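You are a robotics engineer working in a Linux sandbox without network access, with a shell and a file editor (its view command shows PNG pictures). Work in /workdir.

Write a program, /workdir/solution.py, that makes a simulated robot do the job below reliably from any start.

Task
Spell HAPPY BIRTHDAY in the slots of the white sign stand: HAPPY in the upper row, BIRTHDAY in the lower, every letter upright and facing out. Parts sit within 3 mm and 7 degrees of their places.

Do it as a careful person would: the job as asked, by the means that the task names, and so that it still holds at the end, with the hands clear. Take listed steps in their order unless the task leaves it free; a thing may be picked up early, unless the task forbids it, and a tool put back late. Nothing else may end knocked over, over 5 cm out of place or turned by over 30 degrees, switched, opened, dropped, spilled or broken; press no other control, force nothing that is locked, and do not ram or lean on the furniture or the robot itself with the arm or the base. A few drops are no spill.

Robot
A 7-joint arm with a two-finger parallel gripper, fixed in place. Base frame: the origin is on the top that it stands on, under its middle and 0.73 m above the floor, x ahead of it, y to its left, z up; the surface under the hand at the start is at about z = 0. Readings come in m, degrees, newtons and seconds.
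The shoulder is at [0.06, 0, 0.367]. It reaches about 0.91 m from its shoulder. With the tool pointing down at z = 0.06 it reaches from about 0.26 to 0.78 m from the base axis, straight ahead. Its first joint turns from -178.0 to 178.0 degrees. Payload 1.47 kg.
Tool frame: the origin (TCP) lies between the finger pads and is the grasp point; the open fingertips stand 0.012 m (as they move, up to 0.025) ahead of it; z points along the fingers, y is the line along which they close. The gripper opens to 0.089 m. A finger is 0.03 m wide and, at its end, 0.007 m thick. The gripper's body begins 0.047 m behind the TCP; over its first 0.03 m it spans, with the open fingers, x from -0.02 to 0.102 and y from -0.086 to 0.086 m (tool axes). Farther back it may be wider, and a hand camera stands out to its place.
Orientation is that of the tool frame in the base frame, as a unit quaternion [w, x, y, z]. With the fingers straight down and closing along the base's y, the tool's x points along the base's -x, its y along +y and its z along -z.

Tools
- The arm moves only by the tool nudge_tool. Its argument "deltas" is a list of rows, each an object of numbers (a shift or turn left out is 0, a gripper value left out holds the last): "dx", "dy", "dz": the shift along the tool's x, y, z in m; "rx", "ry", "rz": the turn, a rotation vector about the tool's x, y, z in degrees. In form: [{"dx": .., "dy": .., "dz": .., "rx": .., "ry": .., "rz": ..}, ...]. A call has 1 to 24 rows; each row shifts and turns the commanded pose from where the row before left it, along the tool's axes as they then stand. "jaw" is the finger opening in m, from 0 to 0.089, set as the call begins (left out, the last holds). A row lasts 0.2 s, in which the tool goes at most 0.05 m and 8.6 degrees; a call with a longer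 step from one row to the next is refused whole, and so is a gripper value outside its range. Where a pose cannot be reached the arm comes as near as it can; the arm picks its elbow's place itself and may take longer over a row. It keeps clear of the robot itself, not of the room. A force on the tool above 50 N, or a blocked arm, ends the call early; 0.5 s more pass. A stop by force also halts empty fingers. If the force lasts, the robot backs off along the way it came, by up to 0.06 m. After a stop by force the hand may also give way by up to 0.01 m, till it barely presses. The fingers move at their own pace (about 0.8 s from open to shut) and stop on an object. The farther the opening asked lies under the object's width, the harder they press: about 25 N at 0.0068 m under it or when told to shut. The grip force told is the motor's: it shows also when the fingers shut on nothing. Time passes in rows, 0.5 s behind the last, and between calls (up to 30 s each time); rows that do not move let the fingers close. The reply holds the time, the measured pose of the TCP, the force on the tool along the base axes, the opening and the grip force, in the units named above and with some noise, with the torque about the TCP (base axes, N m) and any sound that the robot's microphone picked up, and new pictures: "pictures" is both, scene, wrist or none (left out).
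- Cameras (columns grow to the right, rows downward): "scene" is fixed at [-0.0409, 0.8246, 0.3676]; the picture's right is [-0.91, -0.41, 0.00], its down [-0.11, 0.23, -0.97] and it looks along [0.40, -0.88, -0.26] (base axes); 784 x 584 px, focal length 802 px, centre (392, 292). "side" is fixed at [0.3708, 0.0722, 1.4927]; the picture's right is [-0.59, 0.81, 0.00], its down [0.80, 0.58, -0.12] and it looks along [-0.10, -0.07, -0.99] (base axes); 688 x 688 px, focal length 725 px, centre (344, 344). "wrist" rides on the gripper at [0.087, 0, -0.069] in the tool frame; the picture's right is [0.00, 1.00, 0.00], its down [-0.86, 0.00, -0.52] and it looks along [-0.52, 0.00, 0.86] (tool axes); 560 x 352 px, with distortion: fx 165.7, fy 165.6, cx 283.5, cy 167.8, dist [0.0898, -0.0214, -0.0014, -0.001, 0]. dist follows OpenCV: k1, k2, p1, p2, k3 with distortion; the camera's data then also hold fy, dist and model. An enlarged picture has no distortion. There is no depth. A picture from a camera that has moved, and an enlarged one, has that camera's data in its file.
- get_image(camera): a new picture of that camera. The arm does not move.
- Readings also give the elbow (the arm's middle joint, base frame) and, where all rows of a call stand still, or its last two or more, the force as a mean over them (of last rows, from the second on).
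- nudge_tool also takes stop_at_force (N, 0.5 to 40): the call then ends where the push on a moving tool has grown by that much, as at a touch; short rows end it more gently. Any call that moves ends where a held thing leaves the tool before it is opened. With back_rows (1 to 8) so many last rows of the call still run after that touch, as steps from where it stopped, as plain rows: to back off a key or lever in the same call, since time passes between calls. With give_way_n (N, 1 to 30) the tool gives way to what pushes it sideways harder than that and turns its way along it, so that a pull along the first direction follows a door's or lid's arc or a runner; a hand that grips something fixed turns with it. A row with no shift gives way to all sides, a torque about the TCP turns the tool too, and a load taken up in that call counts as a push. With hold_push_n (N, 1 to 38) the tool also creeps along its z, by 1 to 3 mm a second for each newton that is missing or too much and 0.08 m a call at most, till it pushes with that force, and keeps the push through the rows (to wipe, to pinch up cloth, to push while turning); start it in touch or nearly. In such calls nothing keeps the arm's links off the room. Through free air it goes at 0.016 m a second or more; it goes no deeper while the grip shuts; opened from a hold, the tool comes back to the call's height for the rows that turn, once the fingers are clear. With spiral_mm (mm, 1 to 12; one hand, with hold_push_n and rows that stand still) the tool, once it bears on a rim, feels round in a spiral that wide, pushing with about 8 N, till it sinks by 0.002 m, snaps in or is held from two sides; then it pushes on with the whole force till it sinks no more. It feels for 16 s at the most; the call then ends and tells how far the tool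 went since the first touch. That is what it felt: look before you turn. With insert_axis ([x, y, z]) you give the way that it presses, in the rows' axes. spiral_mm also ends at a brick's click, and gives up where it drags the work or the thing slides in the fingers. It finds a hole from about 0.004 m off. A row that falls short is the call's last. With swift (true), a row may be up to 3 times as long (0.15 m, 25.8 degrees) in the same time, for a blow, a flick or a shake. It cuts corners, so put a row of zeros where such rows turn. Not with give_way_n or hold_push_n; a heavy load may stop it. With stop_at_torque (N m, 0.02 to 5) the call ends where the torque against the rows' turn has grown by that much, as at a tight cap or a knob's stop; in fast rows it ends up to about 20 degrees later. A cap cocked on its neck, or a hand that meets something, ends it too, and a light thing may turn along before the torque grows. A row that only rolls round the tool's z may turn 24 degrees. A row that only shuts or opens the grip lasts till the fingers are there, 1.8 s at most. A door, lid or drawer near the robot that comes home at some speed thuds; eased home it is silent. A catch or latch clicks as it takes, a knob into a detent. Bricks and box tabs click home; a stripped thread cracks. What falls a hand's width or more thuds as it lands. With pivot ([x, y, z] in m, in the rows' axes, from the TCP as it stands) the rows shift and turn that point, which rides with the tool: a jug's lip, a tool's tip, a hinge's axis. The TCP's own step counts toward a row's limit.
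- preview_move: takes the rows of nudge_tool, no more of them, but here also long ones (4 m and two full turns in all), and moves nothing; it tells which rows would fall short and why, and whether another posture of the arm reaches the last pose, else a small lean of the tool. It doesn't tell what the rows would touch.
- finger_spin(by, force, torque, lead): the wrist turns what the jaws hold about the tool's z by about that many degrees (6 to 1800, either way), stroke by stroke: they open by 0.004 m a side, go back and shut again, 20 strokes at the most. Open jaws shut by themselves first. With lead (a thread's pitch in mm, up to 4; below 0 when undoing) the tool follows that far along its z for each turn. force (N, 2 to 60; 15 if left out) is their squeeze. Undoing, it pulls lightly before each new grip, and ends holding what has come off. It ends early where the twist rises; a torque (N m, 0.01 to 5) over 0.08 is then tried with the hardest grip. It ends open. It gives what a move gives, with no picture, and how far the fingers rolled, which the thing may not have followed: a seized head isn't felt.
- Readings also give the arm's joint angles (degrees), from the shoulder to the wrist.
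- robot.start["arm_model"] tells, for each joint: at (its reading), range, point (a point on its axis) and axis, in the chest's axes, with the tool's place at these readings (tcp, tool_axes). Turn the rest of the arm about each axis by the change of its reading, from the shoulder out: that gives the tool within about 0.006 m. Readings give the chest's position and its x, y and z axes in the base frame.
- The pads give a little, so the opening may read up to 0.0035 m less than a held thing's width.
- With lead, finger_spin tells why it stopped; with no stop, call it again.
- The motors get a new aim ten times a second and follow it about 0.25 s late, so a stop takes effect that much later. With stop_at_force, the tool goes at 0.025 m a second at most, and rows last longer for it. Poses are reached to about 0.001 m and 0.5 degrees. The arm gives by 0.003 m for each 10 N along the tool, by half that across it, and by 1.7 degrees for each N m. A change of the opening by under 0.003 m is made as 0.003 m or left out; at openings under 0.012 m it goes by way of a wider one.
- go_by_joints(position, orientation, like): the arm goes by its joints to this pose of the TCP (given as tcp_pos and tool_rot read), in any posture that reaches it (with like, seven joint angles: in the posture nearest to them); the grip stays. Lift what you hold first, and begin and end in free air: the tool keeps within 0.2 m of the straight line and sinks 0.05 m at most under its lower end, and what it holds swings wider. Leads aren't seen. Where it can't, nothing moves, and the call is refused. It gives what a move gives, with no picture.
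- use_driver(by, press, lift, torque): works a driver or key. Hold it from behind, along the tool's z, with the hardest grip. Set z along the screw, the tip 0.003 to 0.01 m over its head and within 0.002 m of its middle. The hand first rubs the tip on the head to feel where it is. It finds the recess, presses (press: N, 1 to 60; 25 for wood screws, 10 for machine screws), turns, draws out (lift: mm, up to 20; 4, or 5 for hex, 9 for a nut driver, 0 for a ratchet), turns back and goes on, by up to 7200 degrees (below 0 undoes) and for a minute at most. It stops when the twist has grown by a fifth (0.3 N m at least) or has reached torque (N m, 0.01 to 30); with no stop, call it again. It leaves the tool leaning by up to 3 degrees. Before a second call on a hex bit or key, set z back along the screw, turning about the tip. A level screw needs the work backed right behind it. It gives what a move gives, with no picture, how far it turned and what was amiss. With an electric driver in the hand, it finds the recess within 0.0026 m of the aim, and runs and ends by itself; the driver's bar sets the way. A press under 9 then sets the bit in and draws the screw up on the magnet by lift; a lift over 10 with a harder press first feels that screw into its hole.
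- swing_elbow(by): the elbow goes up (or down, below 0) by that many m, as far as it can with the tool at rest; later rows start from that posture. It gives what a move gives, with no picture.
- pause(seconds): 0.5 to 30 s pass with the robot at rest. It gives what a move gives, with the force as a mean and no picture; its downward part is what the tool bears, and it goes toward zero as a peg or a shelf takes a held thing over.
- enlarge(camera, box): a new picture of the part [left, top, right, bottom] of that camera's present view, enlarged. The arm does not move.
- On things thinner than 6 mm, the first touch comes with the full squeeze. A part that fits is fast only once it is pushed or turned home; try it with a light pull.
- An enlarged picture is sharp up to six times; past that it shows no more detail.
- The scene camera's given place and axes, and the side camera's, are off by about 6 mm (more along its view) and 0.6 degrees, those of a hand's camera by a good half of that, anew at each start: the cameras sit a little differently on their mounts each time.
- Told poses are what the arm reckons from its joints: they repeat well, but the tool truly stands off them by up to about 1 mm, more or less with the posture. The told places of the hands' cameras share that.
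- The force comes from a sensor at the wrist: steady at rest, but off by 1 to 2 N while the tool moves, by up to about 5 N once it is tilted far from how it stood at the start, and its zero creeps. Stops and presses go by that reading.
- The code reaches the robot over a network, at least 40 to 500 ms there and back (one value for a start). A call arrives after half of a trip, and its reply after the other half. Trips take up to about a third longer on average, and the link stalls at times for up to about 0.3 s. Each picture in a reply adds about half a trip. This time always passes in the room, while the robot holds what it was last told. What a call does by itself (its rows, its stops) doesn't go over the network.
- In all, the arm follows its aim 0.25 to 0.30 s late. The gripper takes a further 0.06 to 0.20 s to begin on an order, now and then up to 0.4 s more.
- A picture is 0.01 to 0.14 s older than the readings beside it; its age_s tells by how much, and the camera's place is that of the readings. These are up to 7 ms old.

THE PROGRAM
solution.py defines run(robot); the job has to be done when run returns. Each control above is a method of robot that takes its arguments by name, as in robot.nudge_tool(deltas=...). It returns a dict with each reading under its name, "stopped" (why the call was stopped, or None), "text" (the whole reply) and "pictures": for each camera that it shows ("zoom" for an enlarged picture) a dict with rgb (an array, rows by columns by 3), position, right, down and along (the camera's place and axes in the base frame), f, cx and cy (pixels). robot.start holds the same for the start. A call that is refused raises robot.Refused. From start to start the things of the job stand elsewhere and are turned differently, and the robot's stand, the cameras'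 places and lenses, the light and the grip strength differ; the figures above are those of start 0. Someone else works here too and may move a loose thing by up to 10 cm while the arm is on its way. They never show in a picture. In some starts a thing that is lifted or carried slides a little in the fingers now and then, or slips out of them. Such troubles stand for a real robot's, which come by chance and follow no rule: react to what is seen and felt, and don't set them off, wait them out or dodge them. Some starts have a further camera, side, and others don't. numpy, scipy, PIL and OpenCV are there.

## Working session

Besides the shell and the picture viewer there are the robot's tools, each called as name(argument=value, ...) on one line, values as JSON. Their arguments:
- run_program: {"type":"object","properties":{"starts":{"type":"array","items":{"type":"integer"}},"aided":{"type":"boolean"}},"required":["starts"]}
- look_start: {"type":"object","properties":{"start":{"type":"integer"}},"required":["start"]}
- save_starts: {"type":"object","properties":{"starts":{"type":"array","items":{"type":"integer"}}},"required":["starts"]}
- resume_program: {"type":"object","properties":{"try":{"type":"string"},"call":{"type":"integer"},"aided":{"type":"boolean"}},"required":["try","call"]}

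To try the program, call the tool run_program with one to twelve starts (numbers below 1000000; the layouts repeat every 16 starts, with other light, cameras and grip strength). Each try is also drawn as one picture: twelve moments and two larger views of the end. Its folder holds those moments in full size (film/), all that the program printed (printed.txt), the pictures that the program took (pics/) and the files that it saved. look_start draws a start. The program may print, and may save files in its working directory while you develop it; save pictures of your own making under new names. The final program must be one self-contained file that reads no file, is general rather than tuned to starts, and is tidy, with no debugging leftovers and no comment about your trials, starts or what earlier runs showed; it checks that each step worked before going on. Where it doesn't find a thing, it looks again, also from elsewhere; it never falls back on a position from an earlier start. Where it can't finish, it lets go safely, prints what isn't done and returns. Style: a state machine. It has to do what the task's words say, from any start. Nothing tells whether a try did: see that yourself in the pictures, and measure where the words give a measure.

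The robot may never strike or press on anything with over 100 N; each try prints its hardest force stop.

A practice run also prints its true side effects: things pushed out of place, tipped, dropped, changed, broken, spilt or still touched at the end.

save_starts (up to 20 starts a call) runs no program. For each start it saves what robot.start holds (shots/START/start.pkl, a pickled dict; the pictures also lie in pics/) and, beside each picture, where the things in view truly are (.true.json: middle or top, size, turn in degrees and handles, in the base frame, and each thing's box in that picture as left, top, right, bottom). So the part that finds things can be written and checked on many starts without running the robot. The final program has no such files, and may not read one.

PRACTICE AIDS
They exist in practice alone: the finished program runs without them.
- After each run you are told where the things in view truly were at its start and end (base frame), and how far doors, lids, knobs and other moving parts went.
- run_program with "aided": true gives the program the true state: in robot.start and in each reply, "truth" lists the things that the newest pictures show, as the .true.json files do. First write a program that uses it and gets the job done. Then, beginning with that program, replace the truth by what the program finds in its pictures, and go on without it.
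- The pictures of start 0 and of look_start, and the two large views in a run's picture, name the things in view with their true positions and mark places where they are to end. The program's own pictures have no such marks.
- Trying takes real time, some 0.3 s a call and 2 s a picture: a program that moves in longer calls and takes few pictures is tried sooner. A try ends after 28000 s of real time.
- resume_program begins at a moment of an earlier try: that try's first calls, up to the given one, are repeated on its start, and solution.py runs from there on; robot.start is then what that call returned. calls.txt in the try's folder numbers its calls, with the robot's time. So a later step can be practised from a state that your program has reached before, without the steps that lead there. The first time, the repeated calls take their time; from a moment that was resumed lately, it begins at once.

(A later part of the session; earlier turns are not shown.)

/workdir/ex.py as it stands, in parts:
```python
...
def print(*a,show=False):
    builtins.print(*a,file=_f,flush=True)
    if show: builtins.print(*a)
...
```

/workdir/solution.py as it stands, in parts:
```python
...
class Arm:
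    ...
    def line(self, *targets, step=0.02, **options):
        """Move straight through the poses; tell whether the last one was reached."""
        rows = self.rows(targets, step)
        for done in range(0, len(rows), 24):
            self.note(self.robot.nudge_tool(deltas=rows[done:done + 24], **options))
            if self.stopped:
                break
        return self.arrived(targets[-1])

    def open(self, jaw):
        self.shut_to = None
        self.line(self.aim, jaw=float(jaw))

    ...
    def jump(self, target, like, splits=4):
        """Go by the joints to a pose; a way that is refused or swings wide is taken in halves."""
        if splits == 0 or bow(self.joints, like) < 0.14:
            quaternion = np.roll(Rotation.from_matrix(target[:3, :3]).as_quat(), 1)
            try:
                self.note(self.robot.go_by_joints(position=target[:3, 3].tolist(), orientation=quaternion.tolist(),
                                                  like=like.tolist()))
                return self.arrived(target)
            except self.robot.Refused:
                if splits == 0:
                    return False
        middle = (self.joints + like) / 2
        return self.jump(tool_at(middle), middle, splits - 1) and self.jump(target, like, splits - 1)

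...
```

```bash
cd /workdir && python3 - <<'EOF'
import re,glob,cv2,numpy as np
m={'nudge_tool':'n','go_by_joints':'G','enlarge':'e'}
tot=ret=0; runs_with=0; mx=0
for r in [f'runs/033_start{s}' for s in range(96,108)]+[f'runs/034_start{s}' for s in range(108,112)]:
    s=''.join(m.get(l.split()[3],'?') for l in open(r+'/calls.txt'))
    ins=[x.group(1).count('ee') for x in re.finditer(r'Gn((?:een+)+)en',s)]
    tot+=len(ins); ret+=sum(i>1 for i in ins); runs_with+=any(i>1 for i in ins); mx=max(mx,max(ins))
    print(r[-8:],len(ins),ins)
    if r.endswith('103'):
        k=[x for x in re.finditer(r'Gn((?:een+)+)en',s) if x.group(1).count('ee')>=7][0]
        print(' long insertion calls',k.start()+1,k.end())
        idx=[i for i,c in enumerate(s) if c=='e']
        fs=sorted(glob.glob(r+'/pics/*_zoom.png'))
        print(len(idx),len(fs))
        sel=[(i,f) for i,f in zip(idx,fs) if k.end()-12<=i<=k.end()+62][:24]
        ims=[]
        for i,f in sel:
            im=cv2.imread(f); h,w=im.shape[:2]; sc=min(380/w,270/h)
            im=cv2.resize(im,(int(w*sc),int(h*sc)),interpolation=cv2.INTER_AREA)
            c=np.zeros((270,380,3),np.uint8); c[:im.shape[0],:im.shape[1]]=im
            cv2.putText(c,f'call {i+1}',(4,16),0,.55,(0,0,255),2); ims.append(c)
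        while len(ims)%4: ims.append(np.zeros((270,380,3),np.uint8))
        cv2.imwrite('v/s103_event.png',np.vstack([np.hstack(ims[j:j+4]) for j in range(0,len(ims),4)]))
print(tot,ret,runs_with,mx)
EOF
grep -n "NUDGES\|TOUCH_FORCES" solution.py | head -4
```

```text
_start96 13 [1, 4, 1, 1, 1, 1, 1, 1, 1, 5, 1, 2, 2]
_start97 13 [1, 1, 1, 3, 1, 1, 1, 1, 1, 1, 1, 1, 1]
_start98 13 [1, 1, 6, 1, 1, 1, 2, 1, 1, 2, 1, 1, 6]
_start99 13 [1, 1, 1, 1, 1, 1, 1, 1, 3, 1, 1, 1, 2]
start100 13 [1, 3, 1, 1, 1, 1, 1, 1, 3, 1, 1, 1, 2]
start101 13 [3, 2, 2, 2, 7, 1, 1, 1, 1, 1, 2, 2, 1]
start102 13 [1, 1, 1, 1, 1, 1, 1, 1, 1, 1, 1, 1, 2]
start103 14 [3, 1, 3, 1, 8, 1, 1, 1, 1, 1, 3, 3, 1, 1]
 long insertion calls 152 204
126 126
start104 13 [1, 1, 1, 3, 2, 1, 1, 1, 1, 1, 1, 1, 1]
start105 13 [1, 1, 1, 1, 1, 1, 1, 1, 1, 1, 1, 1, 1]
start106 13 [2, 1, 1, 1, 1, 1, 1, 1, 1, 1, 1, 1, 1]
start107 13 [1, 2, 1, 1, 1, 1, 4, 1, 1, 2, 3, 1, 2]
start108 13 [2, 1, 1, 1, 1, 1, 3, 1, 1, 1, 1, 1, 1]
start109 13 [3, 3, 1, 1, 1, 1, 1, 1, 1, 1, 1, 4, 1]
start110 13 [3, 1, 1, 1, 2, 1, 1, 1, 6, 3, 1, 1, 1]
start111 13 [1, 1, 1, 1, 1, 1, 1, 1, 1, 1, 2, 2, 1]
209 46 15 8
1303:NUDGES = np.array([(0, 0), (0.8, 0), (-0.8, 0), (0, 1), (0, -1), (0, 0), (1.5, 0), (-1.5, 0), (0.8, 1.2), (-0.8, -1.2),
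1305:TOUCH_FORCES = [3.0] * 5 + [4.5] * 11
1673:        for nudge, force in zip(NUDGES, TOUCH_FORCES):
```

View /workdir/v/s103_event.png

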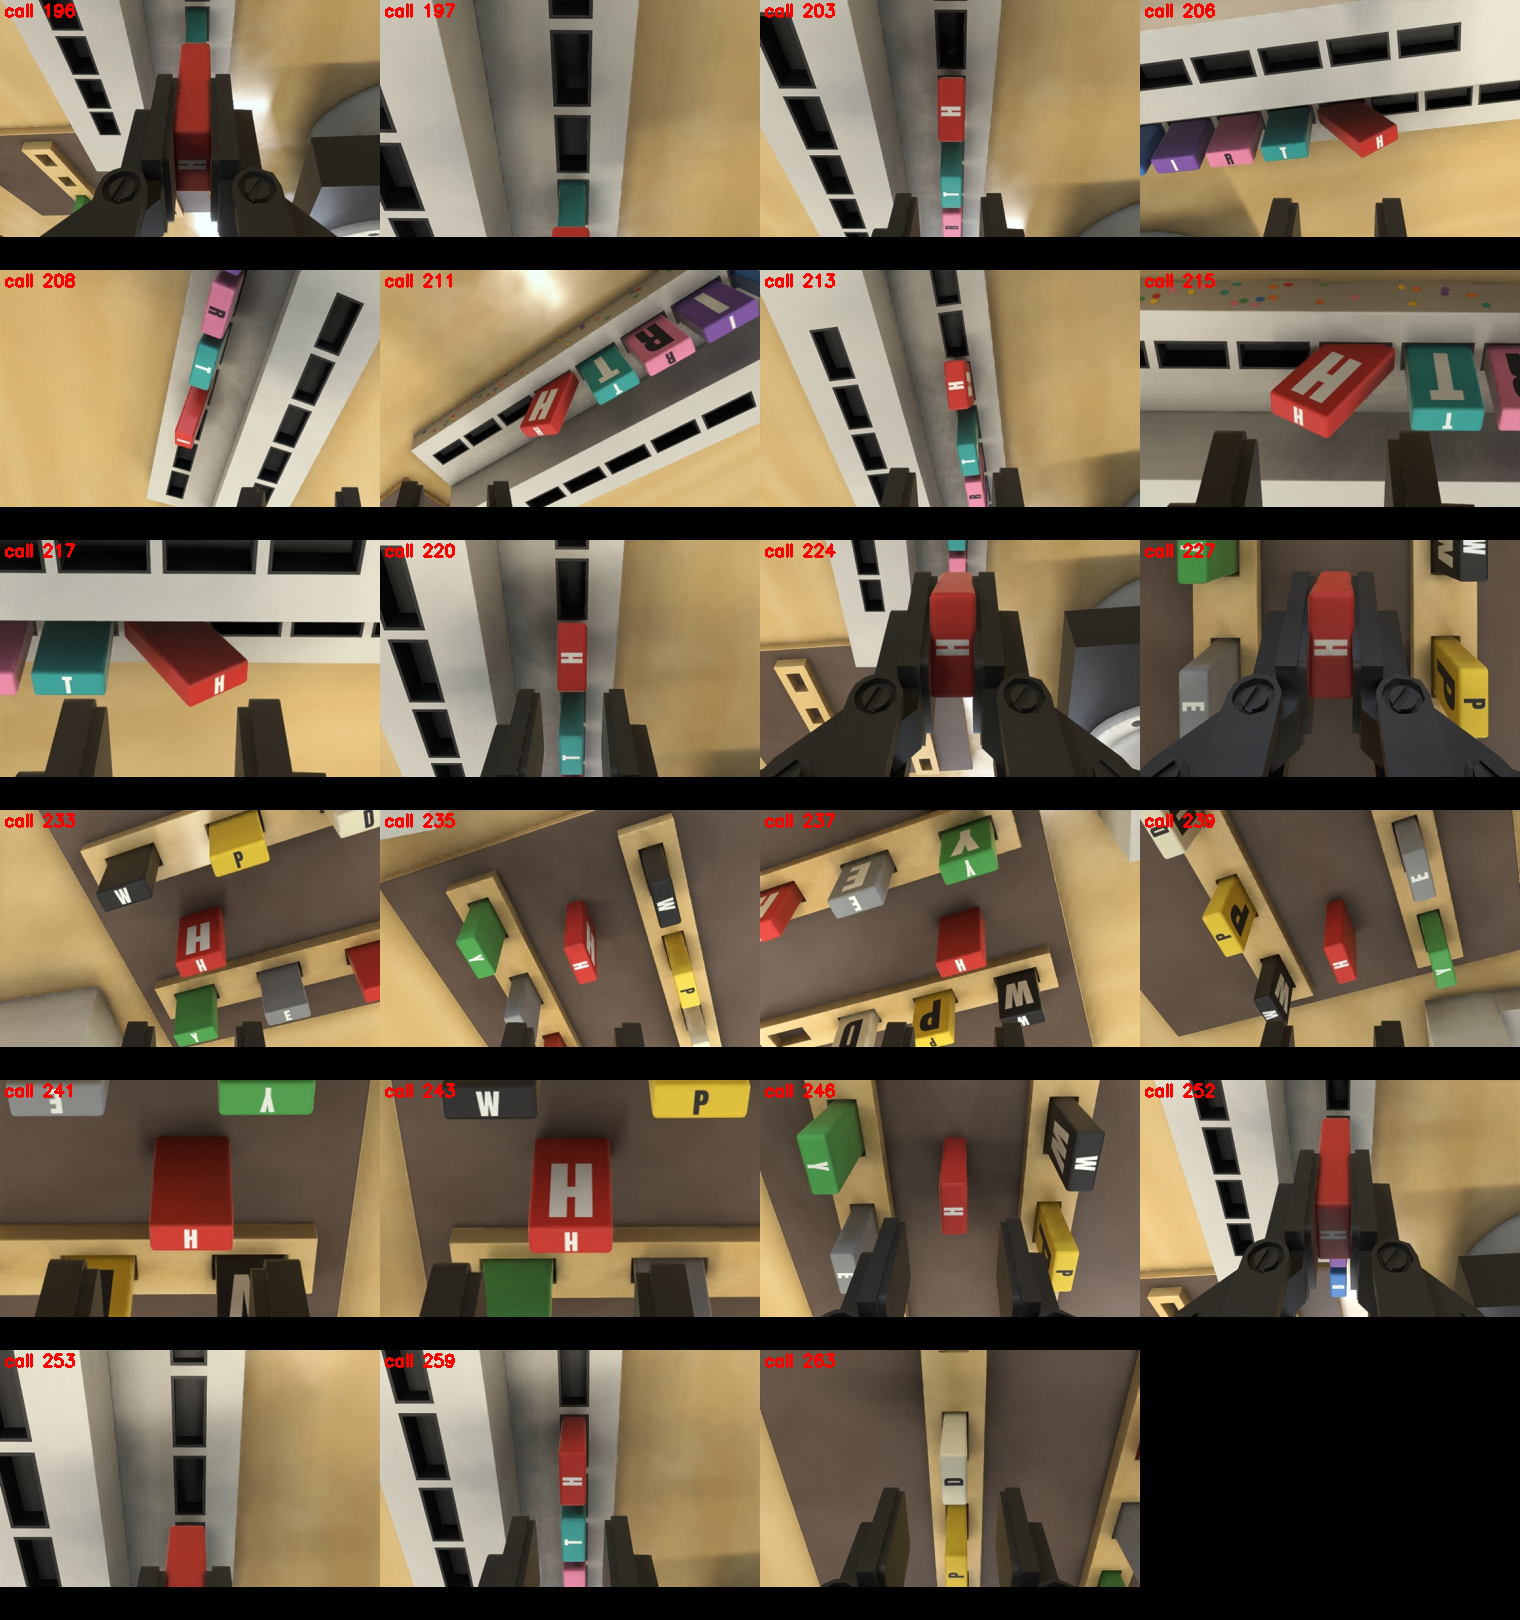

